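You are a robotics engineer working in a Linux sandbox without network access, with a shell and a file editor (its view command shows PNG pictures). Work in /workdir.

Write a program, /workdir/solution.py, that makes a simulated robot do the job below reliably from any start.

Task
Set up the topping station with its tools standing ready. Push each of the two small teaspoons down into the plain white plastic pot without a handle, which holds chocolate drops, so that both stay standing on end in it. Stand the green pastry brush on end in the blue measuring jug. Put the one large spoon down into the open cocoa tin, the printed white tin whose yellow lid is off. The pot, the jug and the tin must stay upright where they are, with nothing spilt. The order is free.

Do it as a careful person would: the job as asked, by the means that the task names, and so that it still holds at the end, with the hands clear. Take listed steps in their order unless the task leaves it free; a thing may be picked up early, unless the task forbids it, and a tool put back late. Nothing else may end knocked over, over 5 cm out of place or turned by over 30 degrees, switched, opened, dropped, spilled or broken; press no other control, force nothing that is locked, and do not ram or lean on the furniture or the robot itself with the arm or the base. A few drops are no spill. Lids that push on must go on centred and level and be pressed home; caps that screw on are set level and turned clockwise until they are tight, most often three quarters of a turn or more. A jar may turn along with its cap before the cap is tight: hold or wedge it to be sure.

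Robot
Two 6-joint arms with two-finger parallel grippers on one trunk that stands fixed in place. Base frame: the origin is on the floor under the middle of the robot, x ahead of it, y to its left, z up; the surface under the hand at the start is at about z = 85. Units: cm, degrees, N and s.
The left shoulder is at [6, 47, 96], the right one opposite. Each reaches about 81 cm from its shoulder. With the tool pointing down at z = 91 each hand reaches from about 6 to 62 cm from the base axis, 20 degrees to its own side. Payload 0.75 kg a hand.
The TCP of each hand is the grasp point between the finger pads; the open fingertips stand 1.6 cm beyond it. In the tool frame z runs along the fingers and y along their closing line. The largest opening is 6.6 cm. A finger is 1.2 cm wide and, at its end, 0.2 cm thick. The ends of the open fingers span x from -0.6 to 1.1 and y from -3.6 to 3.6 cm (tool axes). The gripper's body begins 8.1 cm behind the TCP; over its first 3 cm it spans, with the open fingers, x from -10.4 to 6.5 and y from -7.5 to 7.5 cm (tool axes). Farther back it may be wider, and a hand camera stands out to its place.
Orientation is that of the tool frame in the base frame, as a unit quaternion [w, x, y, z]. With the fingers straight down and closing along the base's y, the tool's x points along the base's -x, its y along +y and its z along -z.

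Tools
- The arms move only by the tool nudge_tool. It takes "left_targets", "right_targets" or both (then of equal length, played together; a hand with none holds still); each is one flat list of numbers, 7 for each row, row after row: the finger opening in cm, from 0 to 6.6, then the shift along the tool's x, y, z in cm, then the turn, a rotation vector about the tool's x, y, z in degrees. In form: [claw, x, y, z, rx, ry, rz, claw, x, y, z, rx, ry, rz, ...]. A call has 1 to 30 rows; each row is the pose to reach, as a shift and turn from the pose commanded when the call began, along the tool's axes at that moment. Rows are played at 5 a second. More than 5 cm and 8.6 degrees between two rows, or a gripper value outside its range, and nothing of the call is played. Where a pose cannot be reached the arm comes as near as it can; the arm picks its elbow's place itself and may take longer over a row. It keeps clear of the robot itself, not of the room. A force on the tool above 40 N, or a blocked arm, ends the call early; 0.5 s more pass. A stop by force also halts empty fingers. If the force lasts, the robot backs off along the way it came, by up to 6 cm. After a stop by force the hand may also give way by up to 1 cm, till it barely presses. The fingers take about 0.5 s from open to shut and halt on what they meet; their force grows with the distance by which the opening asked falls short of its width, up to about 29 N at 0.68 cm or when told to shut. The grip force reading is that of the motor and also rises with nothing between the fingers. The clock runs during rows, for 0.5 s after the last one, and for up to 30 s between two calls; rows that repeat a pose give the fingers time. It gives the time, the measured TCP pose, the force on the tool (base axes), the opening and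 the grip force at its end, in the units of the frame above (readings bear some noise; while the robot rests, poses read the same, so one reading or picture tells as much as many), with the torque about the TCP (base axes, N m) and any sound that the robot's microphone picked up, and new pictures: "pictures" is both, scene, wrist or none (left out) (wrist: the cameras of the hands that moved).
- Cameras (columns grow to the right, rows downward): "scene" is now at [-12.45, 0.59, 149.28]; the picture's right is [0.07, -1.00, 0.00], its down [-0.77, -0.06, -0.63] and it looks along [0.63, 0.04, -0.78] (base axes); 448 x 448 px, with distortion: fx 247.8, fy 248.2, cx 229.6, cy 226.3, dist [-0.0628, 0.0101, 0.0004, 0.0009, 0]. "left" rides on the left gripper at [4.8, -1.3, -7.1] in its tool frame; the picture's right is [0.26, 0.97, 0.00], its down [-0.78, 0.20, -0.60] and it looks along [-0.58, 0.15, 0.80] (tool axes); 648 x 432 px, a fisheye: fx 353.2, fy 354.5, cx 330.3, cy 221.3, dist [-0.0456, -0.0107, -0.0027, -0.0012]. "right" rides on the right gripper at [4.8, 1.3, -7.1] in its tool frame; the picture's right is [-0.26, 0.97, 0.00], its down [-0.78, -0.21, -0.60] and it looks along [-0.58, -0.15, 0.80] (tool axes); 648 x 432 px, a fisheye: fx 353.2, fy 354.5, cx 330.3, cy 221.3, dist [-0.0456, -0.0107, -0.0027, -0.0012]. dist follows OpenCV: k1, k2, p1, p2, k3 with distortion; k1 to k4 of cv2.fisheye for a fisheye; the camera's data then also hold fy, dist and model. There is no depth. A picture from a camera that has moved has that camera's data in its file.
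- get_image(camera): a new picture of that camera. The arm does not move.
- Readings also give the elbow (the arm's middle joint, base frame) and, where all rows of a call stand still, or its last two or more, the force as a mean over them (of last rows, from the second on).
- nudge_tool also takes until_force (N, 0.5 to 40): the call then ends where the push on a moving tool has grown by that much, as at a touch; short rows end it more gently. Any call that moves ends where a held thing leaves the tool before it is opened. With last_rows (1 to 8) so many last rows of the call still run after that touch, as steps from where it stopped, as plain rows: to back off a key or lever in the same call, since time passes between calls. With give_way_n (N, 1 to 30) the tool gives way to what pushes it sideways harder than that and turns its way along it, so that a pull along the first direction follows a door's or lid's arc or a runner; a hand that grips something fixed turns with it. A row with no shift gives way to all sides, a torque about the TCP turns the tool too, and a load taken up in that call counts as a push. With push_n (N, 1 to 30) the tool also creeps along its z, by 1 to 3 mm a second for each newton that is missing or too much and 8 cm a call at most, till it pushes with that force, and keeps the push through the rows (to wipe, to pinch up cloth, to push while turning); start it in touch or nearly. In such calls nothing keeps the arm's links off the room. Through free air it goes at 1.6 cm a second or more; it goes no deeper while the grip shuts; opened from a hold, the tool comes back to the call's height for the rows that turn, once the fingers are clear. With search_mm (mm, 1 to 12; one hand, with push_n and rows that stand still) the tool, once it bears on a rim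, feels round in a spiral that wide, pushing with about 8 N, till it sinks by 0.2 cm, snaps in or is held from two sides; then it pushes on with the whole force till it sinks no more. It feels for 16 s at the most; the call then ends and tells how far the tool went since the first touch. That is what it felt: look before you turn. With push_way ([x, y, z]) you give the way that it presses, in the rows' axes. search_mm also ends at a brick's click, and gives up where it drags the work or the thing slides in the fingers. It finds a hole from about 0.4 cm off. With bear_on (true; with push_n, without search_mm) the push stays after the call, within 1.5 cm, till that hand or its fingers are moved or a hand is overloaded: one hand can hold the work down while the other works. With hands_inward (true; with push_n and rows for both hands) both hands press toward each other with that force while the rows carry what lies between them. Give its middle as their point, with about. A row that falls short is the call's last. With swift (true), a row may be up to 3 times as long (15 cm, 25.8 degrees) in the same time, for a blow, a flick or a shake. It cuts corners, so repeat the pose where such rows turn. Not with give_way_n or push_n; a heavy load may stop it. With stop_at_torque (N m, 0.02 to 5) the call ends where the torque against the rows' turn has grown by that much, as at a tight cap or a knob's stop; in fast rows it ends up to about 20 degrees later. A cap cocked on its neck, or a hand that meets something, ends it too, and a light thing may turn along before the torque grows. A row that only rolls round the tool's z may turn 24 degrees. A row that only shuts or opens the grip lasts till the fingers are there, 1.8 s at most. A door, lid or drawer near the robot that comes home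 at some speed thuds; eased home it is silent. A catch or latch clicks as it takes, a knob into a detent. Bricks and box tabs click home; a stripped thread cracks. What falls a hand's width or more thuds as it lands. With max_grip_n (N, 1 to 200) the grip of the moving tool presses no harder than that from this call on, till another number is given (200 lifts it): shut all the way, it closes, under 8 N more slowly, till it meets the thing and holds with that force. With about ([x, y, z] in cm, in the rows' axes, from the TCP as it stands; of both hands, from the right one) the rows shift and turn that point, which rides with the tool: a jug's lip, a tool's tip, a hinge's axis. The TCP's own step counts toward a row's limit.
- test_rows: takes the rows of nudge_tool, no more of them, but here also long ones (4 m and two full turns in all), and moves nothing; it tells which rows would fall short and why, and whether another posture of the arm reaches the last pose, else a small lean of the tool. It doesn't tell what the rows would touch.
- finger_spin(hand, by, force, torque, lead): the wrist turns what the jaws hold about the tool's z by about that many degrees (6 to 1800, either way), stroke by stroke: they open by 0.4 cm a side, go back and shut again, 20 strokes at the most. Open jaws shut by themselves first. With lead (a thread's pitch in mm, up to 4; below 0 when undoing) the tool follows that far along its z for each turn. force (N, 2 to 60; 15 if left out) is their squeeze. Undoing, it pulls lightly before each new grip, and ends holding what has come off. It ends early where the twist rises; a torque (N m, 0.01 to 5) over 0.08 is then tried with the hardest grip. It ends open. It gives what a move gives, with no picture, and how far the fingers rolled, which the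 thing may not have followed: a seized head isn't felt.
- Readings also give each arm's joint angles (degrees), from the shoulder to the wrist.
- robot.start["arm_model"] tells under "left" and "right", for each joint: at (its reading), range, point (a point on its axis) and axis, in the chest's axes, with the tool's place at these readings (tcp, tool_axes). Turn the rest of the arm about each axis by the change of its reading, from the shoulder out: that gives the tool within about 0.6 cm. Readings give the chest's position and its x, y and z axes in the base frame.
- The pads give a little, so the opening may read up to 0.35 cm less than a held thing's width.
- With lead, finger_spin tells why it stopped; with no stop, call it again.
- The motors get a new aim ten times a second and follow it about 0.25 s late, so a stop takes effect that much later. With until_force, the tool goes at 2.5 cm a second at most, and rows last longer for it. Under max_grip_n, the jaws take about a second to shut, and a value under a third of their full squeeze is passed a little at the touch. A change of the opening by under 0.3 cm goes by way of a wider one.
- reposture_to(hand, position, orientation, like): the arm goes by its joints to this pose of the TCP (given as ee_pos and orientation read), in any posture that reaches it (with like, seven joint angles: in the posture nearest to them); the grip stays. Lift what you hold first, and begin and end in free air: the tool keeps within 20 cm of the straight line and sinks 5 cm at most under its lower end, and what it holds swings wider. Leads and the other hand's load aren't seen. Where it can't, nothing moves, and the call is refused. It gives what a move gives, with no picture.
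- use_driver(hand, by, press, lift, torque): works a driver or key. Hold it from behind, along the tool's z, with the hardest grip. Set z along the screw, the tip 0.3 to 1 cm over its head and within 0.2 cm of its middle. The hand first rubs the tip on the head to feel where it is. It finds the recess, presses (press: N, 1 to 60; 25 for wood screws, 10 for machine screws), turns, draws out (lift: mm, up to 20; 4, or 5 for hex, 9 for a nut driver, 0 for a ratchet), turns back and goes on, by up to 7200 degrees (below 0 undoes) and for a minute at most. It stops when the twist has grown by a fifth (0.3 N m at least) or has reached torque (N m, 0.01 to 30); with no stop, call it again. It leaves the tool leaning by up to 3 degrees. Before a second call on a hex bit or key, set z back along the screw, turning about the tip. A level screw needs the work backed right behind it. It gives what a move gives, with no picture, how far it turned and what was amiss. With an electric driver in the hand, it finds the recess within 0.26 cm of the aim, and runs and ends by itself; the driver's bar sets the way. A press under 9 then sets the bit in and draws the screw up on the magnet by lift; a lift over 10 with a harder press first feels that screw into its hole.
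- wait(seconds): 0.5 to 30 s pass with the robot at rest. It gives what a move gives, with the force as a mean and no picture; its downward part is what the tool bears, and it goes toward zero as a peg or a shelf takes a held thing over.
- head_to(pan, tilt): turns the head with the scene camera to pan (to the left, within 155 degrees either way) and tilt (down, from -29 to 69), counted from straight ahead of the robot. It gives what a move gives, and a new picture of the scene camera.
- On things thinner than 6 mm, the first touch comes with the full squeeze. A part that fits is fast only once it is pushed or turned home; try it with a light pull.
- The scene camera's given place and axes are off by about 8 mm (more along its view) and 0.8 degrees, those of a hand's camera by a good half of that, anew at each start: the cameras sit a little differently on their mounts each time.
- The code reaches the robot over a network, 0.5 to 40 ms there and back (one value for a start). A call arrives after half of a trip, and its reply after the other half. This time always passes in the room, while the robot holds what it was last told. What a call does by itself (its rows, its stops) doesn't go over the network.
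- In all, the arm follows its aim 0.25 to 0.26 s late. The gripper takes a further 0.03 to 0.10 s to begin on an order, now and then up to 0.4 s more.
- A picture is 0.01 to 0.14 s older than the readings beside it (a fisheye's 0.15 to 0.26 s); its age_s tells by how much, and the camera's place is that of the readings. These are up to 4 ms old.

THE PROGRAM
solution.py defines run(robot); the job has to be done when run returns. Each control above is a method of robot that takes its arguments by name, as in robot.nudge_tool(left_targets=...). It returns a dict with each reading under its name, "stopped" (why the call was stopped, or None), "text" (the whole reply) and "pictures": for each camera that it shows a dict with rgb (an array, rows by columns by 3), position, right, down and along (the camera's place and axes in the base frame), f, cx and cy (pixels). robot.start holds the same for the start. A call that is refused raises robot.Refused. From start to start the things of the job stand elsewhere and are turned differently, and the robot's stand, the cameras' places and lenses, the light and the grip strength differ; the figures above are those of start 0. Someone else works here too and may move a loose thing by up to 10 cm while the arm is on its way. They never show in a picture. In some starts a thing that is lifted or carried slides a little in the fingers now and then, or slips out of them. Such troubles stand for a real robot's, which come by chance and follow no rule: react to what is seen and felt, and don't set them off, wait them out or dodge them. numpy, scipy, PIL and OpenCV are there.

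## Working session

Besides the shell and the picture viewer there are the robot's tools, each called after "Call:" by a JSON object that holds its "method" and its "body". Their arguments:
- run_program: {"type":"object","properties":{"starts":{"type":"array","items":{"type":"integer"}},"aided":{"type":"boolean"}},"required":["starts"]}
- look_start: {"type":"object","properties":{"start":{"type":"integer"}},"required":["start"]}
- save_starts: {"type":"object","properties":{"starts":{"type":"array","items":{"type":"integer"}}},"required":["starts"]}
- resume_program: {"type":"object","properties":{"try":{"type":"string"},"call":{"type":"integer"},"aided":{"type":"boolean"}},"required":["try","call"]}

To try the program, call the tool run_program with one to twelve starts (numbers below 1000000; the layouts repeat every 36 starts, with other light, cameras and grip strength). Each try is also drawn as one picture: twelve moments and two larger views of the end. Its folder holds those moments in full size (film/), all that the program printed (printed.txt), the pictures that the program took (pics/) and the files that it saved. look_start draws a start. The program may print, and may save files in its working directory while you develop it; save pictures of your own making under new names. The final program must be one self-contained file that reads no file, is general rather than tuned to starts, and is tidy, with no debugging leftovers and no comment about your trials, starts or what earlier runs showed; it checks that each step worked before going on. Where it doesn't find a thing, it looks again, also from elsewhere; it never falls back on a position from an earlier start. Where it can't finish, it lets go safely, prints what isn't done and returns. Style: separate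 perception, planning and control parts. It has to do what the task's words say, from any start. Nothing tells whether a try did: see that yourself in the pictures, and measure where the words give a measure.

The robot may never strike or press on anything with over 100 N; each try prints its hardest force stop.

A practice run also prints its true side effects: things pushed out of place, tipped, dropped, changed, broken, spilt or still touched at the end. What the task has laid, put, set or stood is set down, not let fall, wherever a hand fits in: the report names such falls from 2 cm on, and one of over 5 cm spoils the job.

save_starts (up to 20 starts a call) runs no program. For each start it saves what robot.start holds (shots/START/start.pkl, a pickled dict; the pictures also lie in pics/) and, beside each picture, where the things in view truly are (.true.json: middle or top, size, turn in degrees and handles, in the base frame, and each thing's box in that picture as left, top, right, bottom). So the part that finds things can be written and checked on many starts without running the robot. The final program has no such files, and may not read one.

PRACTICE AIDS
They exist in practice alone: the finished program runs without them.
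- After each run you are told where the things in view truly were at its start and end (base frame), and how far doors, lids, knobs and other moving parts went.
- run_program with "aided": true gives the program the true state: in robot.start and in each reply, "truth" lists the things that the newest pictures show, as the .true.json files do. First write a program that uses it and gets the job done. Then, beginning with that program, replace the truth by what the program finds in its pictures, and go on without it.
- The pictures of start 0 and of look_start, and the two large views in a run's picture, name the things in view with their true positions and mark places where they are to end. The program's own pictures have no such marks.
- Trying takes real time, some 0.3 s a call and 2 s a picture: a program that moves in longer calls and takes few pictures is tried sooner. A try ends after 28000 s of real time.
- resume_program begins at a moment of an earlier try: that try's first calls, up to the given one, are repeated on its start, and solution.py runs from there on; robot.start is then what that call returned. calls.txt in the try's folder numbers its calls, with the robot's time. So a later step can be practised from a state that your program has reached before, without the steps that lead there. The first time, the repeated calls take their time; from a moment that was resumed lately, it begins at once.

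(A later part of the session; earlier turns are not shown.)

```bash
cd /workdir; cat src/10_view.py src/11_flat.py src/12_vessel.py
```

```text
# ======================================================================================
# Perception: pictures, edges and outline fitting
# ======================================================================================

class Edges:
    """Thin edges, 0 to 1, for each pixel and each of a few directions of the edge's normal.

    'any' tells how busy the picture is at each pixel, whatever the direction.
    """
    BINS = 8

    def __init__(self, maps, busy):
        self.maps = maps
        self.any = busy
        self._wider = {}

    @classmethod
    def of(cls, image, blur, faint):
        normals = heading(np.arange(cls.BINS) * 180 / cls.BINS)[:, :2].astype(np.float32)

        def slopes(picture):
            gy, gx = np.gradient(picture.reshape(picture.shape[:2] + (-1,)), axis=(0, 1))
            xx, xy, yy = (gx * gx).mean(-1), (gx * gy).mean(-1), (gy * gy).mean(-1)
            return np.sqrt(np.maximum([xx * c * c + 2 * xy * c * s + yy * s * s for c, s in normals], 0))

        sharp = cv2.GaussianBlur(image, (0, 0), blur)
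        plain = slopes(sharp)
        across = np.minimum(plain, slopes(sharp - cv2.GaussianBlur(sharp, (0, 0), 3 * blur)))
        noise = np.percentile(across.max(0), 35)
        strength = np.maximum(across - 0.6 * np.roll(across, cls.BINS // 2, 0) - noise, 0)
        strength /= strength + faint + 1.5 * noise
        maps = []
        for normal, slope, edge in zip(normals, plain, strength):
            ahead, behind = (cv2.warpAffine(slope, np.c_[np.eye(2), way * normal], slope.shape[::-1])
                             for way in (1, -1))
            thin = edge * (slope >= np.maximum(ahead, behind))
            maps.append(np.minimum(cv2.GaussianBlur(thin, (0, 0), 0.9 * blur) * 2.3 * blur, 1))
        busy = np.maximum(across.max(0) - 1.5 * noise, 0)
        return cls(np.dstack(maps).astype(np.float32), busy / (busy + faint + 1.5 * noise))

    def wider(self, radius):
        """The same edges spread by some pixels, for a coarse search."""
        radius = int(round(radius))
        if radius < 1:
            return self
        if radius not in self._wider:
            disc = cv2.getStructuringElement(cv2.MORPH_ELLIPSE, (2 * radius + 1, 2 * radius + 1))
            self._wider[radius] = Edges(cv2.GaussianBlur(cv2.dilate(self.maps, disc), (0, 0), radius / 2), self.any)
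        return self._wider[radius]


class View:
    """A picture with its camera, and the mask of the pixels that show the room."""

    def __init__(self, picture, zoom=1):
        self.rgb = cv2.resize(np.asarray(picture["rgb"], np.uint8), None, fx=zoom, fy=zoom,
                              interpolation=cv2.INTER_CUBIC)
        axes = np.array([picture["right"], picture["down"], picture["along"]], float).T
        self.pose = Pose(np.array(picture["position"], float), Rotation.from_matrix(axes).as_matrix())
        self.focal = zoom * np.array([picture["f"], picture.get("fy", picture["f"])])
        self.centre = zoom * (np.array([picture["cx"], picture["cy"]]) + 0.5) - 0.5
        self.dist = list(picture.get("dist", ())) + [0.0] * 5
        self.fisheye = picture.get("model") == "fisheye"
        self.blur = 0.6 + 0.4 * zoom
        self.free = np.zeros(self.rgb.shape[:2], np.uint8)
        self.free[3:-3, 3:-3] = 1
        if self.fisheye:
            v, u = np.indices(self.free.shape)
            self.free[np.hypot(u - self.centre[0], v - self.centre[1]) > 0.95 * self.focal[0]] = 0

    def project(self, points):
        local = (points - self.pose.p) @ self.pose.R
        x, y, z = local[..., 0], local[..., 1], local[..., 2]
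        k = self.dist
        if self.fisheye:
            r = np.hypot(x, y) + 1e-9
            t = np.minimum(np.arctan2(r, z), 1.3)
            s = t * t
            gain = t * (1 + s * (k[0] + s * (k[1] + s * (k[2] + s * k[3])))) / r
            u, v = x * gain, y * gain
        else:
            z = np.maximum(z, 1.0)
            x, y = x / z, y / z
            s = np.minimum(x * x + y * y, 3.0)
            gain = 1 + s * (k[0] + s * (k[1] + s * k[4]))
            u = x * gain + 2 * k[2] * x * y + k[3] * (s + 2 * x * x)
            v = y * gain + 2 * k[3] * x * y + k[2] * (s + 2 * y * y)
        return np.stack([u, v], -1) * self.focal + self.centre

    def pixels(self, points):
        """Row and column indices of points; what is outside lands on the masked border."""
        return self.indices(self.project(points))

    def indices(self, uv):
        rows, columns = self.free.shape
        return (np.clip(uv[..., 1] + 0.5, 0, rows - 1).astype(np.int32),
                np.clip(uv[..., 0] + 0.5, 0, columns - 1).astype(np.int32))

    def scale_at(self, point):
        """Pixels to the centimetre."""
        return self.focal[0] / norm(point - self.pose.p)

    def hide(self, points, margin):
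        """Masks the convex outline of the points, and some pixels around it."""
        hull = cv2.convexHull(np.clip(self.project(points), -4000, 4000).astype(np.int32))
        cv2.fillConvexPoly(self.free, hull, 0)
        cv2.polylines(self.free, [hull], True, 0, 2 * int(margin) + 1)

    def hide_balls(self, centres, radii, margin):
        for centre, radius in zip(centres, radii):
            if (centre - self.pose.p) @ self.pose.R[:, 2] > 5:
                size = int((radius + margin) * self.scale_at(centre))
                cv2.circle(self.free, self.project(centre).astype(int), size, 0, -1)

    def copy(self):
        twin = copy.copy(self)
        twin.free = self.free.copy()
        return twin

    @cached_property
    def light(self):
        """Log brightness of the colours, with the colour cast taken out."""
        light = np.log(self.rgb.astype(np.float32) + 12.0)
        shown = light[self.free > 0][::7]
        return light - np.median(shown - shown.mean(-1, keepdims=True), 0)

    @cached_property
    def grey(self):
        return cv2.GaussianBlur(self.light.mean(-1), (0, 0), self.blur)

    @cached_property
    def green(self):
        r, g, b = cv2.split(cv2.GaussianBlur(self.light, (0, 0), self.blur))
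        return np.clip((g - np.maximum(r, b) - 0.06) / 0.36, 0, 1)

    @cached_property
    def blue(self):
        r, g, b = cv2.split(cv2.GaussianBlur(self.light, (0, 0), self.blur))
        return np.clip((b - r - 0.2) / 0.3, 0, 1) * (b > g)

    @cached_property
    def warm(self):
        return np.clip(cv2.GaussianBlur(self.light[..., 0] - self.light[..., 2], (0, 0), 1.5 * self.blur), -0.2, 0.2)

    @cached_property
    def coloured(self):
        return np.clip((np.ptp(cv2.GaussianBlur(self.light, (0, 0), self.blur), axis=-1) - 0.2) / 0.15, 0, 1)

    @cached_property
    def edges(self):
        return Edges.of(self.light, self.blur, 0.006)

    @cached_property
    def green_edges(self):
        return Edges.of(self.green, self.blur, 0.025)

    def mean_at(self, image, points):
        """Mean of an image over the unmasked points of each row."""
        return self.mean_over(image, self.pixels(points))

    def mean_over(self, image, pixels):
        seen = self.free[pixels]
        return (image[pixels] * seen).sum(-1) / (seen.sum(-1) + 1e-3)

    def support(self, edges, points, tangents):
        """How well edges follow each row of outline points, and how much of it is in view."""
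        uv = self.project(points)
        way = self.project(points + 0.1 * tangents) - uv
        bins = np.round(np.arctan2(way[..., 0], -way[..., 1]) * Edges.BINS / np.pi).astype(np.int32)
        rows, columns = self.indices(uv)
        seen = self.free[rows, columns]
        total = (edges.maps[rows, columns, bins % Edges.BINS] * seen).sum(-1)
        return total / (seen.sum(-1) + 0.05 * seen.shape[-1]), seen.mean(-1)


def scores_of(score, tries):
    return np.concatenate([score(tries[i:i + 2000]) for i in range(0, len(tries), 2000)])


def climb(score, start, spans, rounds=5):
    """Maximises a score by ever finer grids around the best try. Returns it with its score."""
    spans = np.array(spans, float)
    ticks = (0, -1, 1) if np.count_nonzero(spans) > 3 else (0, -0.5, 0.5, -1, 1)
    pattern = grid(*[ticks if span else (0,) for span in spans]) * spans
    best = np.array(start, float)
    for n in range(rounds):
        tries = best + pattern * 0.62 ** n
        scores = score(tries)
        best = tries[np.argmax(scores)]
    return best, float(scores.max())


def peaks(tries, scores, apart, count):
    """The best tries whose places lie apart."""
    found = []
    scores = scores.copy()
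    while len(found) < count and np.isfinite(scores.max()):
        found.append(tries[np.argmax(scores)])
        scores[norm(tries[:, :2] - found[-1][:2]) < apart] = -np.inf
    return found


# ======================================================================================
# Perception: the hand's own fingers
# ======================================================================================

FULL_OPENING = 6.6
FINGERTIP_Z = 1.6
FINGERTIP_X = (-0.25, 0.75)


def finger_body(side, opening):
    """Points on the edges of one finger, in the tool frame."""
    tip = grid(FINGERTIP_X, (0.0, 0.25), (FINGERTIP_Z,))
    waist = grid((-2.2, 2.3), (0.3, 2.4), (-3.2,))
    root = grid((-3.0, 3.0), (0.5, 3.3), (-6.0,))
    t = np.linspace(0, 1, 6)[:, None, None]
    points = np.concatenate([tip + (waist - tip) * t, waist + (root - waist) * t]).reshape(-1, 3)
    return (points + [0, opening / 2, 0]) * [1, side, 1]


def camera_mount_error(view, tool):
    """The true place of a hand's camera less its given one, in tool axes, from the open fingers."""
    camera = tool.inverse().point(view.pose.p)
    t = np.linspace(0.1, 1, 8)[:, None]
    outline, outward = [], []
    for side in (-1, 1):
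        far = side * camera[1] < 0
        corners = np.array([(-2.0, 0.9 if far else 0.42), (-1.0, 0.0), (0.0, 0.0),
                            (-0.36 if far else -0.45, 1.5)]) + [FINGERTIP_X[1], FULL_OPENING / 2]
        for a, b in zip(corners, corners[1:]):
            outline.append((a + (b - a) * t) * [1, side])
            outward.append(np.tile(unit([b[1] - a[1], a[0] - b[0]]) * [1, side], (len(t), 1)))
    outline = np.c_[np.concatenate(outline), np.full(6 * len(t), FINGERTIP_Z)]
    outward = np.c_[np.concatenate(outward), np.zeros(6 * len(t))]

    def contrast(shifts, gap):
        outside, inside = (view.grey[view.pixels(tool.point(outline + way * outward - shifts[:, None]))]
                           for way in (gap, -gap))
        return np.clip(outside - inside, -0.3, 0.6).mean(-1)

    tries = grid(*[steps(1.2, 0.12)] * 3)
    best = tries[np.argmax(scores_of(lambda s: contrast(s, 0.15), tries))]
    best, score = climb(lambda s: contrast(s, 0.06), best, (0.15, 0.15, 0.2))
    return best if score > 0.2 else None


# ======================================================================================
# Perception: utensils lying on the table
# ======================================================================================

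def flat_outline(kind, close):
    """Outline points with tangents, and points around them where the table must be bare.

    For a close view, more of them lie near the handle's end.
    """
    end, gap = kind.outlined, 0.7 if close else 1.1
    cap = np.linspace(0, 1, 9 if close else 5)[1:] ** 2 * kind.half_width(0.9)
    half = np.r_[cap, 0.9 + (end - 1.05) * np.linspace(0, 1, 28) ** (1.5 if close else 1)]
    along, side = np.r_[half[::-1], 0, half], np.r_[-np.ones_like(half), 0, np.ones_like(half)]
    points = vector(along, side * kind.half_width(along), kind.height(along))
    across = np.outer((-0.6, -0.2, 0.2, 0.6), (0, 1, 0))
    tangents = np.concatenate([unit(np.gradient(points, axis=0)), np.tile((0, -1, 0), (4, 1))])
    points = np.concatenate([points, kind.spine(end) + across * kind.half_width(end)])
    along = np.linspace(0, end, 16)
    beyond = grid(gap * np.array([0.7, 1.1, 1.5]), (-0.3, 0.3), (0,))
    around = [vector(along, side * (kind.half_width(along) + gap), kind.height(along)) for side in (-1, 1)]
    return points, tangents, np.concatenate([*around, kind.spine(0) - beyond, kind.spine(end) + beyond])


def flat_poses(tries, pivot):
    """Poses from rows of x, y, yaw and height, which place the point 'pivot' cm from the handle's end."""
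    R = turn_z(tries[:, 2])
    return Pose(vector(tries[:, 0], tries[:, 1], tries[:, 3]) - pivot * R[:, :, 0], R)


def flat_score(view, kind, spread=0.0, close=False):
    """Scores poses of a lying utensil by the edges along its outline and the calm around it."""
    edges = (view.green_edges if kind is BRUSH else view.edges).wider(spread)
    points, tangents, around = flat_outline(kind, close)
    middle = points[::4] * [1, 0, 1]

    def score(poses):
        outline, ways = poses.points(points), tangents @ transposed(poses.R)
        facing = np.sign(np.sum((ways @ turn_z(-90)) * (view.pose.p - outline), -1))
        outline[..., 2] -= 0.45 * kind.thickness * facing
        support, seen = view.support(edges, outline, ways)
        if kind is not BRUSH:
            support -= 0.6 * view.mean_at(view.coloured, poses.points(middle))
        return support - view.mean_at(edges.any, poses.points(around)) - 2 * np.maximum((0.3 if close else 0.7) - seen, 0)
    return score


def find_utensils(view, kinds, area):
    """All likely utensils of the given kinds with the head on the area's points, the best first."""
    if BRUSH in kinds:
        evidence = view.green
    else:
        evidence = view.edges.any * (1 - cv2.dilate(view.coloured, np.ones((7, 7))))

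    def ring(radius):
        at = view.pixels(area[:, None] + UP + radius * heading(np.arange(0, 360, 30)))
        return (evidence[at] * view.free[at]).mean(-1)

    blob = (ring(0.5) + ring(1.1)) / 2 - ring(3.2)
    seeds = peaks(area[blob > 0.1], blob[blob > 0.1], 2.5, 16) if (blob > 0.1).any() else []
    found = []
    for seed, kind in itertools.product(seeds, kinds):
        tries = grid(steps(1.0, 0.5), steps(1.0, 0.5), np.arange(0, 360, 4), (TABLE,)) + [*seed[:2], 0, 0]
        widest = 0.83 * kind.outlined
        coarse, fine = flat_score(view, kind, 0.25 * view.scale_at(seed)), flat_score(view, kind)
        best = tries[np.argmax(scores_of(lambda rows: coarse(flat_poses(rows, widest)), tries))]
        best[:2] -= heading(best[2])[:2] * (widest - kind.outlined / 2)
        best, score = climb(lambda rows: fine(flat_poses(rows, kind.outlined / 2)), best, (0.5, 0.5, 3, 0), 6)
        found.append(Utensil(kind, flat_poses(best[None], kind.outlined / 2)[0], score))
    distinct = []   # a small spoon's outline also fits a part of the large one, so the length counts too
    for one in sorted(found, key=lambda u: -u.score * u.kind.length ** 0.75):
        if one.score > 0.15 and not any(overlap(one, other) for other in distinct):
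            distinct.append(one)
    return distinct


def overlap(one, other):
    return np.mean(norm(one.spine()[:, None] - other.spine(30)).min(1) < 1.5) > 0.3


def refit_close(view, guess, pivot, reach, lengthwise):
    """Fits a lying utensil in a close view, within 'reach' cm across a guess and 'lengthwise' cm along it.

    The hand's true angles differ from the read ones, so the table may seem to slope about the point 'pivot'.
    """
    kind = guess.kind
    origin = guess.pose @ Pose(vector(pivot, 0, 0), np.eye(3))

    def poses(rows):
        along, across, yaw, slope = rows.T
        R = turn_z(yaw) @ turn_y(slope)
        return origin @ Pose(vector(along * (lengthwise > 0), across, 0) - pivot * R[..., 0], R)

    def scoring(spread):
        score = flat_score(view, kind, spread * view.scale_at(guess.middle), close=True)
        return lambda rows: score(poses(rows)) - 0.015 * np.sum((rows / [reach, reach, 10, 4]) ** 2, -1)

    coarse, fine = scoring(0.16), scoring(0.04)
    tries = grid(steps(lengthwise, 0.45), steps(reach, 0.25), steps(9, 2.25), (-3, 0, 3))
    starts = [climb(coarse, best, (0.3, 0.15, 1.2, 2), 4)[0] for best in peaks(tries, scores_of(coarse, tries), 0.6, 5)]
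    best, score = max((climb(fine, best, (0.25, 0.12, 1, 1.2), 6) for best in starts), key=lambda fit: fit[1])
    return Utensil(kind, poses(best * [1, 1, 1, 0]), score)


# ======================================================================================
# Perception: vessels
# ======================================================================================

def vessel_frames(view, feet):
    """Frames at the vessels' feet with x towards the camera."""
    return Pose(feet, turn_z(bearing(view.pose.p - feet)))


def wall_points(kind, angles, levels, share=1.0):
    rows = grid(angles, levels)
    radius = share * (kind.foot_radius + (kind.rim_radius - kind.foot_radius) * rows[:, 1:])
    return heading(rows[:, 0]) * radius + UP * kind.height * rows[:, 1:]


def vessel_body(vessel):
    return vessel.foot + wall_points(vessel.kind, np.arange(0, 360, 20), (0, 1))


def vessel_outline(kind, distance, elevation):
    """Rim, sides and near foot of a vessel seen from its +x, as points with tangents."""
    flare = (kind.rim_radius - kind.foot_radius) / kind.height
    graze = np.degrees(np.arccos(np.clip(kind.foot_radius / distance + flare * np.tan(np.radians(elevation)), 0, 0.9)))
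    rim, foot = np.arange(0, 360, 12.0), np.linspace(-graze, graze, 10)
    levels = np.linspace(0.06, 0.9, 11)
    points = [wall_points(kind, rim, (1,)), wall_points(kind, foot, (0,)), wall_points(kind, (-graze, graze), levels)]
    sides = unit(UP + flare * heading(np.repeat((-graze, graze), len(levels))))
    return np.concatenate(points), np.concatenate([heading(rim + 90), heading(foot + 90), sides])


def vessel_score(view, kind, near, spread=0.0):
    """Scores frames of a vessel that stands about at 'near' by its outline and its looks."""
    ray = view.pose.p - near
    points, tangents = vessel_outline(kind, norm(ray[:2]), 90 - angle_between(ray, UP))
    wall = wall_points(kind, np.linspace(-50, 50, 5), (0.2, 0.45, 0.7))
    lining = wall_points(kind, np.linspace(130, 230, 5), (0.76, 0.87))
    beside = wall_points(kind, (-100, -80, 80, 100), (0.2, 0.5, 0.8), 1.45)
    edges = view.edges.wider(spread)

    def score(frames):
        support, seen = view.support(edges, frames.points(points), tangents @ transposed(frames.R))
        places = [view.pixels(frames.points(part)) for part in (wall, lining, beside)]

        def means(image):
            return np.array([view.mean_over(image, place) for place in places])

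        blue = means(view.blue)
        if kind is JUG:
            looks = 0.6 * np.minimum(blue[:2] - 0.7, 0).sum(0)
        elif kind is TIN:
            grey = means(view.grey)
            looks = 0.5 * np.clip(grey[0] - grey[1] - 0.5, -1, 0) + 0.4 * np.clip(grey[0] - grey[2] + 0.3, -1, 0) - blue[0]
        else:
            warm, grey = means(view.warm), means(view.grey)
            looks = (0.1 - 0.35 * means(edges.any)[:2].sum(0) + 3 * np.clip(warm[:2].min(0) - warm[2] - 0.07, -0.15, 0)
                     - 0.4 * np.maximum(np.abs(grey[0] - grey[1]) - 0.35, 0) - blue[0])
        return support + looks - 2 * np.maximum(0.6 - seen, 0)
    return score


def find_vessel(view, kind, area, step):
    """The best fit of a vessel with its foot on the area's points, which lie 'step' apart."""
    near = area.mean(0)

    def on_table(score):
        return lambda rows: score(vessel_frames(view, vector(rows[:, 0], rows[:, 1], TABLE)))

    coarse = on_table(vessel_score(view, kind, near, 0.45 * step * view.scale_at(near)))
    fits = []
    for start in peaks(area, scores_of(coarse, area), 3.0, 6):
        fine = on_table(vessel_score(view, kind, start))
        tries = start[:2] + grid(steps(2.1, 0.3), steps(1.2, 0.3)) * step
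        fits.append(climb(fine, tries[np.argmax(fine(tries))], (0.25, 0.25), 3))
    best, score = max(fits, key=lambda fit: fit[1])
    vessel = Vessel(kind, np.array([*best, TABLE]), score)
    if kind is JUG:
        vessel.handle_bearings = jug_handle_bearings(view, vessel)
    return vessel


JUG_HANDLE = np.array([(7.0, 0, 13.6), (8.5, 0, 13.4)] + [(9.5, 0, z) for z in np.linspace(12.5, 4.5, 6)])


def jug_handle_bearings(view, jug):
    """The bearings at which the handle shows, or else those at which the jug would hide it."""
    outside = view.copy()
    outside.hide(vessel_body(jug), 2)
    bearings = np.arange(0, 360, 10.0)
    at = view.pixels(Pose(jug.foot, turn_z(bearings)).points(JUG_HANDLE))
    blue = cv2.dilate(view.blue, np.ones((5, 5)))[at]
    seen = outside.free[at]
    belief = ((2 * blue - 1) * seen).sum(-1)
    return tuple(bearings[belief >= belief.max() - 2.5])


def vessel_sureness(view, vessel):
    """How well a view shows the vessel where it is believed, if the camera may have swayed a little."""
    score = vessel_score(view, vessel.kind, vessel.foot)
    return score(vessel_frames(view, vessel.foot + grid(*[steps(0.3, 0.15)] * 3))).max()


def align_view(view, vessel, reach):
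    """Moves the camera so that the vessel in its picture is where it is believed. Returns the fit's score."""
    base = vessel_frames(view, vessel.foot)
    ray = unit(vessel.mouth - view.pose.p)
    axes = np.array([base.R[:, 1], np.cross(ray, base.R[:, 1]), ray])

    def frames(rows):
        R = turn(rows[:, 3:] @ base.R.T[:2]) @ base.R
        return Pose(vessel.mouth + rows[:, :3] @ axes - R[:, :, 2] * vessel.kind.height, R)

    def scoring(spread):
        score = vessel_score(view, vessel.kind, vessel.foot, spread * view.scale_at(vessel.mouth))
        return lambda rows: score(frames(rows)) - 0.015 * np.sum((rows[:, 2:] / [3, 4, 4]) ** 2, -1)

    coarse, fine = scoring(0.4), scoring(0)
    tries = grid(steps(reach, 0.6), steps(reach, 0.6), (-3, 0, 3), (-4, 0, 4), (-4, 0, 4))
    starts = [climb(coarse, start, (0.5, 0.5, 2, 3, 3), 4)[0] for start in peaks(tries, scores_of(coarse, tries), 1.0, 4)]
    best, score = max((climb(fine, start, (0.25, 0.25, 1.2, 2, 2), 7) for start in starts), key=lambda fit: fit[1])
    view.pose = base @ frames(best[None])[0].inverse() @ view.pose
    return score
```

```bash
cd /workdir; cat dev/logger.py dev/tools.py dev/t_log.py dev/t_creep.py dev/t8.py dev/t_plan.py dev/ed.py dev/build.sh
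```

```text
import pickle as _pk, traceback as _tb, time as _time
np.set_printoptions(precision=1,suppress=True,linewidth=200)
def freeze(x):
    if isinstance(x,View): return ('@View',{k:freeze(v) for k,v in x.__dict__.items() if k in('pose','focal','centre','dist','fisheye','blur')},cv2.imencode('.png',x.free)[1],x.src,x.zoom)
    if isinstance(x,(VesselKind,UtensilKind)): return ('@Kind',x.name)
    if isinstance(x,(Pose,Vessel,Utensil,Table,Plan,Room)): return ('@Obj',type(x).__name__,{k:freeze(v) for k,v in x.__dict__.items()})
    if isinstance(x,dict): return ('@Dict',[(freeze(k),freeze(v)) for k,v in x.items()])
    if isinstance(x,(list,tuple)): return type(x)(freeze(v) for v in x)
    if isinstance(x,np.ndarray): return x.copy()
    if isinstance(x,(int,float,str,bool,type(None),np.generic)): return x
    return None
_vinit=View.__init__
def _vi(s,picture,zoom=1): _vinit(s,picture,zoom); s.src=picture; s.zoom=zoom
View.__init__=_vi
class Logged:
    def __init__(s,robot): s.robot=robot; s.start=robot.start; s.Refused=robot.Refused; s.log=[('start',{},robot.start)]; s.notes=[]; s.lines=[]; s.truth=None
    def __getattr__(s,n):
        def f(**k):
            r=getattr(s.robot,n)(**k); s.log.append((n,k,{a:b for a,b in r.items()})); s.truth=r.get('truth',s.truth) if r.get('pictures') else s.truth; return r
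        return f
    def save(s): _pk.dump(dict(log=s.log,notes=s.notes),open('log.pkl','wb')); open('trace.txt','w').write('\n'.join(s.lines)+'\n')
_run=run
Job.ROUNDS=10
def run(robot):
    R=Logged(robot)
    def say(t): R.lines.append(f'[{len(R.log)-1}] {t}')
    def spy(owner,name,show,keep=True):
        f=getattr(owner,name) if owner else globals()[name]
        def g(*a,**k):
            pre=freeze(a) if keep else None; r=f(*a,**k)
            if keep: R.notes.append((name,len(R.log)-1,pre,freeze(r),R.truth))
            t=show(r,*a,**k)
            if t: say(t)
            return r
        setattr(owner,name,g) if owner else globals().__setitem__(name,g)
    def tr(names): return ' '.join(f"{t['name'][:9]}{t['centre']}t{t['tilt']}" for t in R.truth or () if t['name'] in names and t['centre'][2]>87)
    def rel(kind):
        T=R.truth or (); v=[t for t in T if t['name'].endswith(kind.vessel.name)]; u=[t for t in T if t['name'].split()[-1]==kind.name and t['centre'][2]>88]
        if not(v and u): return None,None
        u=max(u,key=lambda t:t['centre'][2]); foot=np.array([*v[0]['centre'][:2],85])-(1.5*heading(v[0]['yaw']) if kind is BRUSH else 0)
        return np.array(u['centre'])-foot,u['tilt']
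    spy(None,'refit_close',lambda r,v,g,p,reach,lw: f"   handle {r.score:.2f} {g.pose.inverse().point(r.at(p))[:2]-[p,0]} {wrapped(r.yaw-g.yaw):.0f} z{g.pose.p[2]:.1f}"+('' if lw else ' frozen'))
    spy(None,'align_view',lambda r,v,ves,reach: f"   align {r:.2f}")
    spy(None,'vessel_sureness',lambda r,v,ves: f"   sure {r:.2f}" if r<0.38 else None,False)
    spy(None,'fit_held',lambda r,c,f,g,cl: f"   held {r[1][0]:.2f} {r[1][1]:.2f} off {r[0].at(g.kind.hold)-g.at(g.kind.hold)} rot {rotvec_of(r[0].pose.R@g.pose.R.T)[:2]}")
    def meas(r,s):
        if not r: return '   UNSEEN'
        t,tilt=rel(s.kind); u=Utensil(s.kind,s.arm.tool.shifted(s.error)@s.arm.load.pose); m=u.pose.point([s.kind.length/2,0,0.5*s.kind.height(s.kind.head)+0.15+0.13*(s.kind is BRUSH)])-s.vessel.foot
        return f"   belief {m} tilt {angle_between(u.pose.R[:,2],UP):.0f}"+(f" ERR {m-t} true tilt {tilt}" if t is not None else '')
    spy(Insertion,'measure',meas,False)
    spy(None,'fit_standing',lambda r,v,b,ves,g: f"   standing {r.score:.2f} lean {angle_between(r.pose.R[:,0],-UP):.0f} placed {g.middle-ves.foot} true {rel(g.kind)}")
    spy(Table,'utensils_in',lambda r,s,v,k,a: ('   wrist ' if v.fisheye else ' scene ')+' '.join(f'{u.kind.name[0]}{u.score:.2f}({u.middle[0]:.0f},{u.middle[1]:.0f},{u.yaw:.0f})' for u in r[:6]))
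    spy(Table,'note_vessels',lambda r,s,v: ' vessels '+' '.join(f'{k.name}{x.score:.2f}{(x.foot-s.shift)[:2]}' for k,x in s.vessels.items())+f' shift {s.shift[:2]}')
    spy(Job,'plan',lambda p,s,u: f" plan {u.kind.name} {p.hand} side {np.sign(p.grasp.R[0,0]):.0f} tilt {np.degrees(np.arcsin(p.grasp.R[0,2])):.0f} cost {p.cost:.1f} {'RELAY' if p.relay else ''}",False)
    spy(Insertion,'lower',lambda r,s,t: f"   lowered {s.arm.tool.p-t.p} open {s.arm.opening} error {s.error}",False)
    spy(None,'plan_stand',lambda r,*a: f"   stand cost {r[1]:.1f}" if len(a)>5 and a[5] is None else None,False)
    spy(None,'take',lambda r,st,arm,u,g: f"  taken {arm.opening} hold {arm.grasp.point((0,0,1.6))[0]:.1f}",False)
    _ti=Trouble.__init__
    def ti(s,*a): _ti(s,*a); say('TROUBLE '+str(a))
    Trouble.__init__=ti
    try: _run(R)
    except Exception: print(_tb.format_exc()[-900:])
    finally: R.save()
import sys,pickle,json,time; sys.path.insert(0,'/workdir/dev')
from sol import *
from mont import mont
np.set_printoptions(precision=2,suppress=True,linewidth=200)
def draw_pts(im,view,P,col=(0,0,255),r=0):
    for u,v in view.project(np.asarray(P).reshape(-1,3)):
        if abs(u)<3000 and abs(v)<3000: cv2.circle(im,(int(round(u)),int(round(v))),r,col,-1)
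def bgr(view,gamma=0.75,mask=False):
    im=(255*(view.rgb[...,::-1]/255.)**gamma).astype(np.uint8)
    if mask: im[view.free==0]=(im[view.free==0]*0.6+[60,0,60]).astype(np.uint8)
    return np.ascontiguousarray(im)
def draw_ut(im,view,u,col=(0,0,255),r=0): draw_pts(im,view,u.pose.points(flat_outline(u.kind,1)[0]),col,r)
def draw_ves(im,view,v,col=(0,0,255),r=0):
    ray=view.pose.p-v.foot; P,_=vessel_outline(v.kind,norm(ray[:2]),90-angle_between(ray,UP)); draw_pts(im,view,vessel_frames(view,v.foot).points(P),col,r)
def truth_things(T):
    U=[];V={}
    for t in T:
        c=np.array(t['centre'],float); n=t['name']
        k={'teaspoon':TEASPOON,'spoon':SPOON,'pastry brush':BRUSH}.get(n)
        if k and not (k is BRUSH and c[0]>54):
            R=turn_z(t['yaw']); U.append(Utensil(k,Pose(np.array([*c[:2],85])-R[:,0]*k.length/2,R)))
        k={'cocoa tin':TIN,'chocolate drop pot':POT,'measuring jug':JUG}.get(n)
        if k: V[k]=Vessel(k,np.array([*c[:2],85])-(1.5*heading(t['yaw']) if k is JUG else 0),handle_bearings=(t['yaw'],) if k is JUG else ())
    return U,V
def shot(s):
    st=pickle.load(open(f'/workdir/shots/{s}/start.pkl','rb')); T={}
    for c in('scene','left','right'):
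        for t in json.load(open(f'/workdir/shots/{s}/pics/000_{c}.true.json'))['things']: T[(t['name'],tuple(t['centre']))]=t
    return st,*truth_things(T.values())
def tool_of(r,h):
    q=r[h+'_orientation']; return Pose(np.array(r[h+'_ee_pos']),Rotation.from_quat([*q[1:],q[0]]).as_matrix())
import sol as _sol, glob
def thaw(x):
    if isinstance(x,tuple) and x and isinstance(x[0],str) and x[0][:1]=='@':
        if x[0]=='@Kind': return {k.name:k for k in (POT,TIN,JUG,TEASPOON,SPOON,BRUSH)}[x[1]]
        if x[0]=='@Dict': return {thaw(k):thaw(v) for k,v in x[1]}
        if x[0]=='@View':
            v=View(x[3],x[4]); v.__dict__.update({k:thaw(a) for k,a in x[1].items()}); v.free=cv2.imdecode(x[2],0); return v
        o=object.__new__(getattr(_sol,x[1])); o.__dict__.update({k:thaw(v) for k,v in x[2].items()}); return o
    if isinstance(x,(list,tuple)): return type(x)(thaw(v) for v in x)
    return x
def notes(run,name=None,at=None):
    for d in sorted(glob.glob(f'/workdir/runs/{run}')):
        try: L=pickle.load(open(d+'/log.pkl','rb'))
        except FileNotFoundError: continue
        for n,i,a,r,t in L['notes']:
            if (name is None or n==name) and (at is None or i in at): yield d.split('/')[-1]+f':{i}',thaw(a),thaw(r),t
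def crop(im,view,P,w,h,z=1):
    c=view.project(np.asarray(P)).astype(int); x=int(np.clip(c[0]-w//2,0,im.shape[1]-w)); y=int(np.clip(c[1]-h//2,0,im.shape[0]-h))
    return cv2.resize(im[y:y+h,x:x+w],None,fx=z,fy=z,interpolation=cv2.INTER_CUBIC)
def _job(a):
    d,name,f,every=a; out=[]
    for j,x in enumerate(notes(d,name)):
        if j%every==0:
            r=f(*x)
            if r is not None: out.append(r)
    return out
def pmap(f,run,name,every=1):
    from multiprocessing import Pool
    ds=[d.split('/')[-1] for r in run.split() for d in sorted(glob.glob(f'/workdir/runs/{r}'))]
    cv2.setNumThreads(1)
    with Pool(2,maxtasksperchild=1) as p: return [x for o in p.map(_job,[(d,name,f,every) for d in ds],1) for x in o]
def readings(L,i):
    rd={}
    for n,k,r in L[max(0,i-12):i+1]: rd.update(r)
    return rd
from tools import *
# t_log.py run hand from to
L=pickle.load(open(f'/workdir/runs/{sys.argv[1]}/log.pkl','rb'))['log']; h=sys.argv[2]
for i in range(int(sys.argv[3]),int(sys.argv[4])+1):
    n,k,r=L[i]
    if n=='nudge_tool': print(i,len(list(k.values())[0])//7,'claw',list(k.values())[0][0],r[h+'_ee_pos'],r[h+'_opening'],r[h+'_grasp_force'],r[h+'_force'],(r['stopped'] or '')[:50],r.get('sound',''))
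from tools import *
for d in sorted(glob.glob(f'/workdir/runs/{sys.argv[1]}')):
    L=pickle.load(open(d+'/log.pkl','rb'))['log']; print(d[-11:]); S={}
    clock=0
    for n,k,r in L:
        clock=r.get('clock',clock)
        T=r.get('truth') or []
        if not r.get('pictures'): continue
        for kind,nm in((POT,'teaspoon'),(TIN,'spoon'),(JUG,'pastry brush')):
            v=[t for t in T if t['name'].endswith(kind.name)]
            if not v: continue
            foot=np.array([*v[0]['centre'][:2],85])-(1.5*heading(v[0]['yaw']) if kind is JUG else 0)
            for t in T:
                c=np.array(t['centre'])-foot
                if t['name']==nm and 4<c[2]<12 and norm(c[:2])<6:
                    key=next((k for k in S if k[0]==nm and abs(wrapped(k[1]-bearing(c)))<35),(nm,round(bearing(c))))
                    S.setdefault(key,[]).append((clock,norm(c[:2]),c[2],t['tilt'],t['yaw']))
    for k,v in S.items(): print('  ',k,' | '.join('%.0fs r%.1f z%.1f t%d y%d'%v[i] for i in sorted(set(np.linspace(0,len(v)-1,5).astype(int)))))
from tools import *
# held fits: t8.py run:call ...
ims=[];labs=[]
for spec in sys.argv[1:]:
    run,i=spec.split(':')
    for tag,(c,f,g,cl),r,T in notes(run,'fit_held',[int(i)]):
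        s,sc=fit_held(c,f,g,cl); print(tag,np.round(sc,2),s.at(g.kind.hold)-g.at(g.kind.hold))
        for vw,b in (c,f):
            w=min(int(30*vw.scale_at(g.middle)),430); z=280/w
            dm=cv2.cvtColor((change_map(vw,b,g.middle)*255).astype(np.uint8),cv2.COLOR_GRAY2BGR)
            P=g.at(g.kind.length*0.65); cc=vw.project(P).astype(int); o=np.array([np.clip(cc[0]-w//2,0,dm.shape[1]-w),np.clip(cc[1]-w//2,0,dm.shape[0]-w)])
            for k,src in enumerate((bgr(vw),dm)):
                im=crop(src,vw,P,w,w,z)
                if k:
                    for p in (vw.project(s.spine(9))-o)*z: cv2.circle(im,(int(p[0]),int(p[1])),1,(0,0,255),-1)
                ims.append(im[:280,:280]); labs.append(tag[9:])
        break
mont(ims,4,'m.png',labels=labs)
from tools import *
for s in map(int,sys.argv[1:]):
    st,U,V=shot(s); K={h:Kinematics(st['arm_model'][h],np.array(st['chest position'])) for h in HANDS}
    T=Table(); T.vessels=V; T.lying=list(U); T.edge=Pose(np.array([24,0,85.]),np.eye(3)); eye=np.array(st['pictures']['scene']['position'])
    out=f'{s:2d}'; t0=time.time()
    for u in sorted(U,key=lambda u:u.kind.length):
        T.lying.remove(u)
        rooms={h:Room(T.columns(),body_balls(K[o],PARKED,finger_balls(6.6))) for h,o in zip(HANDS,HANDS[::-1])}
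        p=plan_pick(K,rooms,u,V[u.kind.vessel],eye,T.bare_poses(u.kind),[])
        if p is None: out+=f' | {u.kind.name[0]} NONE'; continue
        tilt=np.degrees(np.arcsin(p.grasp.R[0,2])*1); side=int(np.sign(p.grasp.R[0,0]))
        out+=f' | {u.kind.name[0]} {p.hand[0]}{side:+d} t{tilt:3.0f} c{p.cost:4.1f} '+('RELAY' if p.relay else '')
        if not p.relay:
            v=V[u.kind.vessel]; pose,c=plan_stand(K[p.hand],rooms[p.hand],Utensil(u.kind,p.grasp.inverse()),v,eye); v.holds+=(Utensil(u.kind,pose.shifted(-v.foot)),); out+=f's{c:4.1f}'
    print(out,f'{time.time()-t0:.1f}s',flush=True)
def edit(p,*pairs):
    p='/workdir/'+p; s=open(p).read()
    for a,b in pairs:
        if isinstance(a,tuple):
            i=s.index(a[0]); j=s.index(a[1],i) if a[1] else len(s); s=s[:i]+b+s[j:]
        else:
            assert a in s,(p,a); s=s.replace(a,b)
    open(p,'w').write(s)
#!/bin/bash
# build.sh [extra dev file]
cd /workdir; cat src/*.py $1 > solution.py; cat src/*.py > dev/sol.py
```

```bash
cd /workdir; for s in 38 58; do echo == $s; cut -c1-170 runs/013_start$s/trace.txt | grep -v "handle 0\|align\|stand cost\|  held " ; done
```

```text
== 38
[4]  vessels jug0.51[ 62.3 -28.3] tin0.62[49.3 27.2] pot0.55[61.1  2.9] shift [0. 0.]
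[4]  scene b0.53(40,-22,-54) t0.49(39,1,-150) t0.32(47,15,-74) s0.30(39,31,-98) s0.18(39,39,-107)
[4]  plan brush right side -1 tilt 5 cost 0.1 
[6]    wrist b0.70(40,-23,-53)
[6]  plan brush right side -1 tilt 5 cost 0.1 
[24]   taken 2.2 hold 3.7
[31]    belief [-0.   2.2 29.2] tilt 87 ERR [-0.1  0.2  0.1] true tilt 87
[50]    lowered [-0.2  0.3  0.6] open 2.05 error [-1.  -0.3 -0.4]
[53]    standing 0.36 lean 20 placed [-0.9  3.6 11.4] true (array([0.7, 1.6, 9.3]), 58)
[58]  vessels jug0.46[ 62.7 -28.4] tin0.62[49.3 27.2] pot0.56[61.2  2.8] shift [0.5 0. ]
[58]  scene t0.45(39,1,-150) s0.31(39,31,-98) t0.31(47,15,-74)
[58]  plan spoon left side 1 tilt 23 cost 0.2 
[60]    wrist s0.56(38,32,-94) t0.18(27,27,87)
[60]  plan spoon left side 1 tilt 14 cost 0.1 
[78]   taken 0.94 hold 5.9
[84]    belief [ 0.9 -1.1 26.5] tilt 86 ERR [-0.  -0.2 -0.1] true tilt 87
[102]    lowered [-0.1 -0.6 -0.1] open 0.94 error [ 0.1 -0.2 -0.3]
[105]    standing 0.25 lean 14 placed [ 0.3 -1.4  9.7] true (array([ 0.6, -1.8,  9.4]), 71)
[109]  vessels jug0.48[ 62.4 -28.4] tin0.60[49.5 27.3] pot0.55[61.2  2.8] shift [0.4 0.5]
[109]  scene t0.47(39,1,-150) t0.32(47,16,-74)
[109]  plan teaspoon right side -1 tilt -24 cost 9.1 RELAY
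[112]    wrist t0.54(39,-0,-149) t0.37(47,14,-73)
[112]  plan teaspoon right side -1 tilt -24 cost 9.0 RELAY
[131] TROUBLE ('the right arm was stopped: stopped in row 8 (right hand): the held thing left the tool; the commanded pose is now the measured one',)
[138]  vessels jug0.47[ 62.7 -28.4] tin0.61[49.3 27.3] pot0.55[61.1  2.9] shift [0.4 0.4]
[138]  scene t0.52(41,2,-152) t0.34(47,16,-74)
[138]  plan teaspoon right side 1 tilt -36 cost 9.2 RELAY
[140]    wrist t0.57(41,1,-151) t0.43(46,14,-71) s0.22(28,-8,-85)
[140]  plan teaspoon right side 1 tilt -36 cost 9.2 RELAY
[159]   taken 0.54 hold 5.3
[176]  vessels jug0.47[ 62.7 -28.4] tin0.61[49.3 27.3] pot0.55[61.2  2.8] shift [0.4 0.3]
[176]  scene t0.39(46,-5,-83) t0.33(47,16,-74)
[176]  plan teaspoon left side 1 tilt 36 cost 5.0 
[178]    wrist t0.50(45,-4,-82) t0.46(46,16,-74)
[178]  plan teaspoon left side 1 tilt 36 cost 4.5 
[199]   taken 0.76 hold 3.1
[205]    UNSEEN
[214]    belief [-2.2 -0.1 23.2] tilt 103 ERR [-0.1  0.2 -0.1] true tilt 105
[231]    lowered [-0.1 -0.1  1.1] open 0.76 error [-0.3 -0.5  0.6]
[234]    standing 0.37 lean 20 placed [-3.7  1.2  8.3] true (array([-3.9,  1.2,  7.8]), 108)
[238]  vessels jug0.48[ 62.7 -28.4] tin0.60[49.3 27.3] pot0.55[61.1  2.6] shift [0.3 0.5]
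[238]  scene t0.34(47,16,-74)
[238] TROUBLE ('no hand gets at it',)
[239]  vessels jug0.47[ 62.7 -28.4] tin0.61[49.3 27.3] pot0.56[61.2  2.6] shift [0.3 0.5]
[239]  scene t0.32(47,16,-74)
[239] TROUBLE ('no hand gets at it',)
[240]  vessels jug0.46[ 62.7 -28.4] tin0.61[49.3 27.3] pot0.56[61.1  2.6] shift [0.3 0.5]
[240]  scene t0.33(47,16,-74)
[240] TROUBLE ('no hand gets at it',)
[241]  vessels jug0.48[ 62.7 -28.4] tin0.60[49.3 27.3] pot0.55[61.2  2.6] shift [0.3 0.5]
[241]  scene t0.33(47,16,-74)
[241] TROUBLE ('no hand gets at it',)
[242]  vessels jug0.47[ 62.7 -28.4] tin0.60[49.3 27.3] pot0.56[61.3  2.6] shift [0.3 0.5]
[242]  scene t0.34(47,16,-74)
[242] TROUBLE ('no hand gets at it',)
== 58
[4]  vessels jug0.47[ 46.9 -39.3] tin0.52[59.7  4.4] pot0.59[ 58.4 -19.8] shift [0. 0.]
[4]  scene t0.55(31,-1,-160) t0.51(43,-5,-99) b0.49(36,-24,153) s0.29(31,24,105) t0.16(65,63,-62)
[4]  plan brush right side 1 tilt -36 cost 5.3 RELAY
[6]    wrist b0.54(34,-25,154)
[6]  plan brush right side 1 tilt -36 cost 5.4 RELAY
[22]   taken 2.93 hold 6.3
[42]  vessels jug0.45[ 46.9 -39.3] tin0.54[59.7  4.5] pot0.58[ 58.4 -19.8] shift [-2.1 -0.4]
[42]  scene t0.53(29,-1,-160) t0.50(41,-5,-99) b0.26(34,-14,-104) s0.26(29,23,104)
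[42]  plan brush right side -1 tilt 5 cost 0.1 
[44]    wrist b0.51(35,-16,-101)
[44]  plan brush right side -1 tilt 5 cost 0.1 
[63]   taken 2.17 hold 3.7
[69]    belief [ 2.2 -1.4 30.1] tilt 78 ERR [-0.5  0.9 -0.4] true tilt 80
[72]    belief [ 2.3 -0.3 30. ] tilt 82 ERR [-0.4  0.8 -0.1] true tilt 83
[88]    lowered [-0.  -0.2  0.6] open 2.17 error [ 0.5 -1.4  0.5]
[91]    standing 0.30 lean 14 placed [ 3.5 -0.2 11.3] true (array([ 1.7, -0.4,  9.2]), 58)
[95]  vessels jug0.48[ 47.  -39.3] tin0.54[59.7  4.4] pot0.58[ 58.4 -19.8] shift [-1.9 -0.4]
[95]  scene t0.56(29,-1,-161) t0.48(41,-5,-97) s0.25(30,23,103) b0.19(75,-56,-31)
[95]  plan spoon left side 1 tilt 14 cost 0.2 
[97]    wrist s0.51(28,23,100) t0.29(21,21,-92)
[97]  plan spoon left side 1 tilt 14 cost 0.2 
[116]   taken 0.99 hold 5.5
[122]    belief [-0.  -1.7 24.9] tilt 100 ERR [-0.4  0.  -0.5] true tilt 98
[125]    belief [-0.1  0.1 26.8] tilt 94 ERR [-0.4  0.  -0.5] true tilt 93
[145]    lowered [-0.  -0.2 -0.7] open 0.99 error [-0.4 -0.9 -1.5]
[148]    standing 0.44 lean 3 placed [-0.4 -0.1  9.2] true (array([-0.5, -1.2,  9.9]), 83)
[152]  vessels jug0.44[ 46.7 -39.2] tin0.56[59.8  4.5] pot0.60[ 58.4 -19.8] shift [-1.9 -0.3]
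[152]  scene t0.52(29,-1,-161) t0.50(41,-5,-98) b0.25(76,-56,-28) t0.20(63,63,-63) t0.18(74,-61,41) t0.16(84,2,170)
[152]  plan teaspoon right side 1 tilt -12 cost 6.2 RELAY
[154]    wrist t0.54(41,-5,-94) t0.45(29,-2,-157)
[154]  plan teaspoon right side 1 tilt -12 cost 6.2 RELAY
[172] TROUBLE ('the right arm was stopped: stopped in row 8 (right hand): the held thing left the tool; the commanded pose is now the measured one',)
[177]  vessels jug0.43[ 47.  -39.4] tin0.58[59.8  4.5] pot0.57[ 58.4 -19.8] shift [-1.9 -0.3]
[177]  scene t0.37(41,-5,-97) s0.29(37,0,-174) t0.19(75,-60,31) t0.19(82,1,-177) t0.17(63,63,-62)
[177]  plan teaspoon right side -1 tilt -24 cost 6.5 RELAY
[179]    wrist t0.53(41,-6,-96) t0.52(37,-1,-165)
[179]  plan teaspoon right side -1 tilt -12 cost 6.3 RELAY
[198]   taken 0.61 hold 5.4
[216]  vessels jug0.45[ 47.  -39.4] tin0.57[59.8  4.5] pot0.55[ 58.4 -19.8] shift [-1.9 -0.4]
[216]  scene t0.55(34,-9,-41) s0.38(38,2,-171) t0.21(82,1,171) b0.16(73,-54,149)
[216]  plan teaspoon right side -1 tilt 36 cost 1.8 
[218]    wrist t0.56(35,-11,-42) t0.53(37,0,-169) s0.23(24,-31,88) s0.21(25,-1,91)
[218]  plan teaspoon right side -1 tilt 36 cost 1.8 
[244]   taken 0.76 hold 3.4
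[251]    belief [ 1.3  2.  23. ] tilt 90 ERR [ 0. -0. -1.] true tilt 88
[271]    lowered [ 0.1  0.2 -0.9] open 0.72 error [-0.   0.6 -0.1]
[274]    standing 0.47 lean 7 placed [2.  2.6 6.5] true (array([2.4, 3. , 7.3]), 79)
[279]  vessels jug0.45[ 47.  -39.4] tin0.57[59.8  4.5] pot0.53[ 58.3 -19.8] shift [-1.8 -0.6]
[279]  scene s0.35(38,1,-171) t0.32(79,-1,172) t0.17(77,-26,73)
[279] TROUBLE ('no hand gets at it',)
[280]  vessels jug0.44[ 47.  -39.3] tin0.55[59.8  4.5] pot0.52[ 58.7 -19.9] shift [-1.8 -0.6]
[280]  scene t0.44(36,1,-165) t0.29(80,-1,166) b0.25(75,-56,-31)
[280]  plan teaspoon right side -1 tilt -24 cost 6.8 RELAY
[283]    wrist t0.58(37,-0,-165) s0.18(21,0,85)
[283]  plan teaspoon right side 1 tilt -24 cost 6.8 RELAY
[301]   taken 0.72 hold 5.1
[319]  vessels jug0.49[ 46.7 -39.2] tin0.56[59.7  4.5] pot0.50[ 58.6 -19.9] shift [-1.5 -0.6]
[319]  scene t0.41(40,-11,-47) t0.33(79,-1,172) b0.21(76,-56,-31) t0.17(75,-61,36) t0.16(64,63,-64)
[319]  plan teaspoon right side -1 tilt 28 cost 2.2 
[321]    wrist t0.52(40,-12,-41)
[321]  plan teaspoon right side -1 tilt 28 cost 2.2 
[338]   taken 0.72 hold 4.0
[344]    UNSEEN
[354]    UNSEEN
[363]    UNSEEN
[366] TROUBLE ('the teaspoon is not seen in the hand',)
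[370] TROUBLE ('the right arm was stopped: stopped in row 6 (right hand): the held thing left the tool; the commanded pose is now the measured one',)
```

```bash
cd /workdir/dev; export OMP_NUM_THREADS=1; timeout 100 python t_log.py 013_start38 left 122 134;timeout 100 python t_log.py 013_start38 right 122 134; echo; timeout 100 python t_log.py 013_start41 right 56 64;  timeout 100 python t_log.py 013_start41 left 56 64; python - <<'E'
import pickle
L=pickle.load(open('/workdir/runs/013_start38/log.pkl','rb'))['log']
print(L[131][2]['text'][:1500])
E
```

```text
122 2 claw 3.4 [18.12, 47.19, 117.01] 6.55 0.0 [1.6, -0.9, 1.2]  
123 2 claw 3.4 [18.12, 47.19, 117.01] 6.55 0.1 [1.1, -0.4, 0.5]  
124 2 claw 3.4 [18.13, 47.21, 117.02] 6.55 0.0 [1.8, -0.9, 0.6]  
125 2 claw 3.4 [18.13, 47.21, 117.02] 6.55 0.1 [2.0, -0.5, 0.4]  
126 2 claw 3.4 [18.13, 47.21, 117.02] 6.55 0.0 [1.6, 0.4, 1.4]  
127 1 claw 3.4 [18.13, 47.21, 117.02] 6.55 0.1 [1.9, -0.1, 0.5]  
129 2 claw 0.0 [18.12, 47.21, 117.02] 6.55 0.1 [2.0, -0.3, 0.7]  
130 4 claw 0.0 [18.12, 47.21, 117.02] 6.55 0.1 [0.8, -0.4, 0.7]  
131 8 claw 0.0 [18.12, 47.21, 117.03] 6.55 0.0 [2.0, -0.1, 0.2] stopped in row 8 (right hand): the held thing left 
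132 2 claw 1.6 [18.11, 47.21, 117.03] 6.55 0.1 [1.4, -0.4, 0.7]  
133 8 claw 1.6 [18.11, 47.21, 117.03] 6.55 0.0 [1.5, 0.3, 0.0]  
134 4 claw 1.6 [18.11, 47.21, 117.03] 6.55 0.0 [1.1, 0.0, 1.0]  
122 2 claw 3.4 [40.09, 0.96, 86.92] 3.35 0.0 [1.5, 1.3, 5.4]  
123 2 claw 3.4 [40.08, 0.95, 86.65] 3.35 0.0 [2.1, 2.1, 5.8]  
124 2 claw 3.4 [40.08, 0.93, 86.44] 3.35 0.0 [1.5, 2.4, 5.8]  
125 2 claw 3.4 [40.05, 0.96, 86.36] 3.38 0.5 [1.3, 3.1, 9.5]  
126 2 claw 3.4 [40.06, 0.98, 86.34] 3.42 1.8 [1.6, 6.0, 14.8]  
127 1 claw 3.4 [40.05, 0.98, 86.34] 3.42 1.8 [-1.3, -0.7, 10.4]  
129 2 claw 0.0 [40.25, 0.76, 86.32] 0.58 22.1 [-6.8, -14.3, 3.2]  
130 4 claw 0.0 [40.14, 0.78, 88.13] 0.58 22.5 [5.5, 7.7, -7.3]  
131 8 claw 0.0 [40.04, 0.74, 96.63] 0.0 0.1 [5.8, 10.1, 5.0] stopped in row 8 (right hand): the held thing left 
132 2 claw 1.6 [40.04, 0.75, 96.59] 1.58 0.0 [6.1, 11.4, 5.2]  
133 8 claw 1.6 [39.92, 0.64, 105.29] 1.58 0.0 [-13.2, -22.6, -10.3]  
134 4 claw 1.6 [40.07, 0.82, 104.29] 1.58 0.1 [-10.7, -17.5, -6.5]  

56 2 claw 5.4 [39.48, -13.77, 86.78] 5.4 0.5 [4.5, 5.3, 13.1]  
57 2 claw 5.4 [39.53, -13.74, 86.75] 5.44 1.1 [4.1, 5.7, 16.8]  
58 1 claw 5.4 [39.49, -13.76, 86.75] 5.4 0.0 [-1.1, -0.4, 4.9]  
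60 2 claw 0.0 [39.47, -13.92, 86.77] 2.3 32.7 [1.0, 0.0, 6.0]  
61 4 claw 0.0 [39.56, -14.04, 88.67] 2.3 33.0 [-1.1, -1.1, -8.5]  
62 8 claw 0.0 [39.75, -14.05, 96.78] 0.0 25.9 [4.7, 5.5, 4.2] stopped in row 8 (right hand): the held thing left 
63 2 claw 1.6 [39.76, -14.06, 96.71] 1.6 0.0 [2.2, 1.5, 1.8]  
64 8 claw 1.6 [39.69, -14.13, 104.53] 1.6 0.0 [-13.7, -15.0, -9.0]  
56 2 claw 5.4 [18.31, 46.96, 116.67] 6.6 0.0 [1.0, -0.3, 0.6]  
57 2 claw 5.4 [18.31, 46.96, 116.67] 6.6 0.0 [-0.2, -0.2, -0.2]  
58 1 claw 5.4 [18.31, 46.96, 116.67] 6.6 0.0 [0.6, -1.3, 0.7]  
60 2 claw 0.0 [18.31, 46.96, 116.67] 6.6 0.1 [0.1, 0.7, 1.2]  
61 4 claw 0.0 [18.31, 46.96, 116.67] 6.6 0.2 [0.3, 0.1, 0.8]  
62 8 claw 0.0 [18.31, 46.96, 116.67] 6.6 0.1 [0.6, -0.7, -0.7] stopped in row 8 (right hand): the held thing left 
63 2 claw 1.6 [18.31, 46.96, 116.67] 6.6 0.1 [0.5, 0.4, -0.6]  
64 8 claw 1.6 [18.31, 46.96, 116.67] 6.6 0.0 [0.3, -0.8, -0.2]  
clock: 223.3
left_ee_pos: [18.12, 47.21, 117.03]
left_orientation: [0.095, -0.006, 0.995, -0.005]
left_force: [2.0, -0.1, 0.2]
left_torque: [0.0, 0.0, 0.04]
left_opening: 6.55
left_grasp_force: 0.0
left_joint angles: [-2.5, -45.9, 0.0, 104.8, 1.0, 110.2, -1.5]
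left_elbow: [-11.39, 46.2, 121.19]
right_ee_pos: [40.04, 0.74, 96.63]
right_orientation: [-0.056, 0.941, 0.266, 0.203]
right_force: [5.8, 10.1, 5.0]
right_torque: [-0.31, 0.32, -0.06]
right_opening: 0.0
right_grasp_force: 0.1
right_joint angles: [58.1, 33.0, 0.0, 62.9, -12.0, 62.6, -150.0]
right_elbow: [17.3, -28.91, 117.9]
right joints allow a turn about the tool's z of: [320.0, -20.0]
chest position: [-0.01, -0.01, 95.98]
chest axes: [[1.0, 0.0, 0.0], [0.0, 1.0, 0.0], [0.0, 0.0, 1.0]]
head pan, tilt: [0.1, 44.0]
stopped in row 8 (right hand): the held thing left the tool; the commanded pose is now the measured one
```

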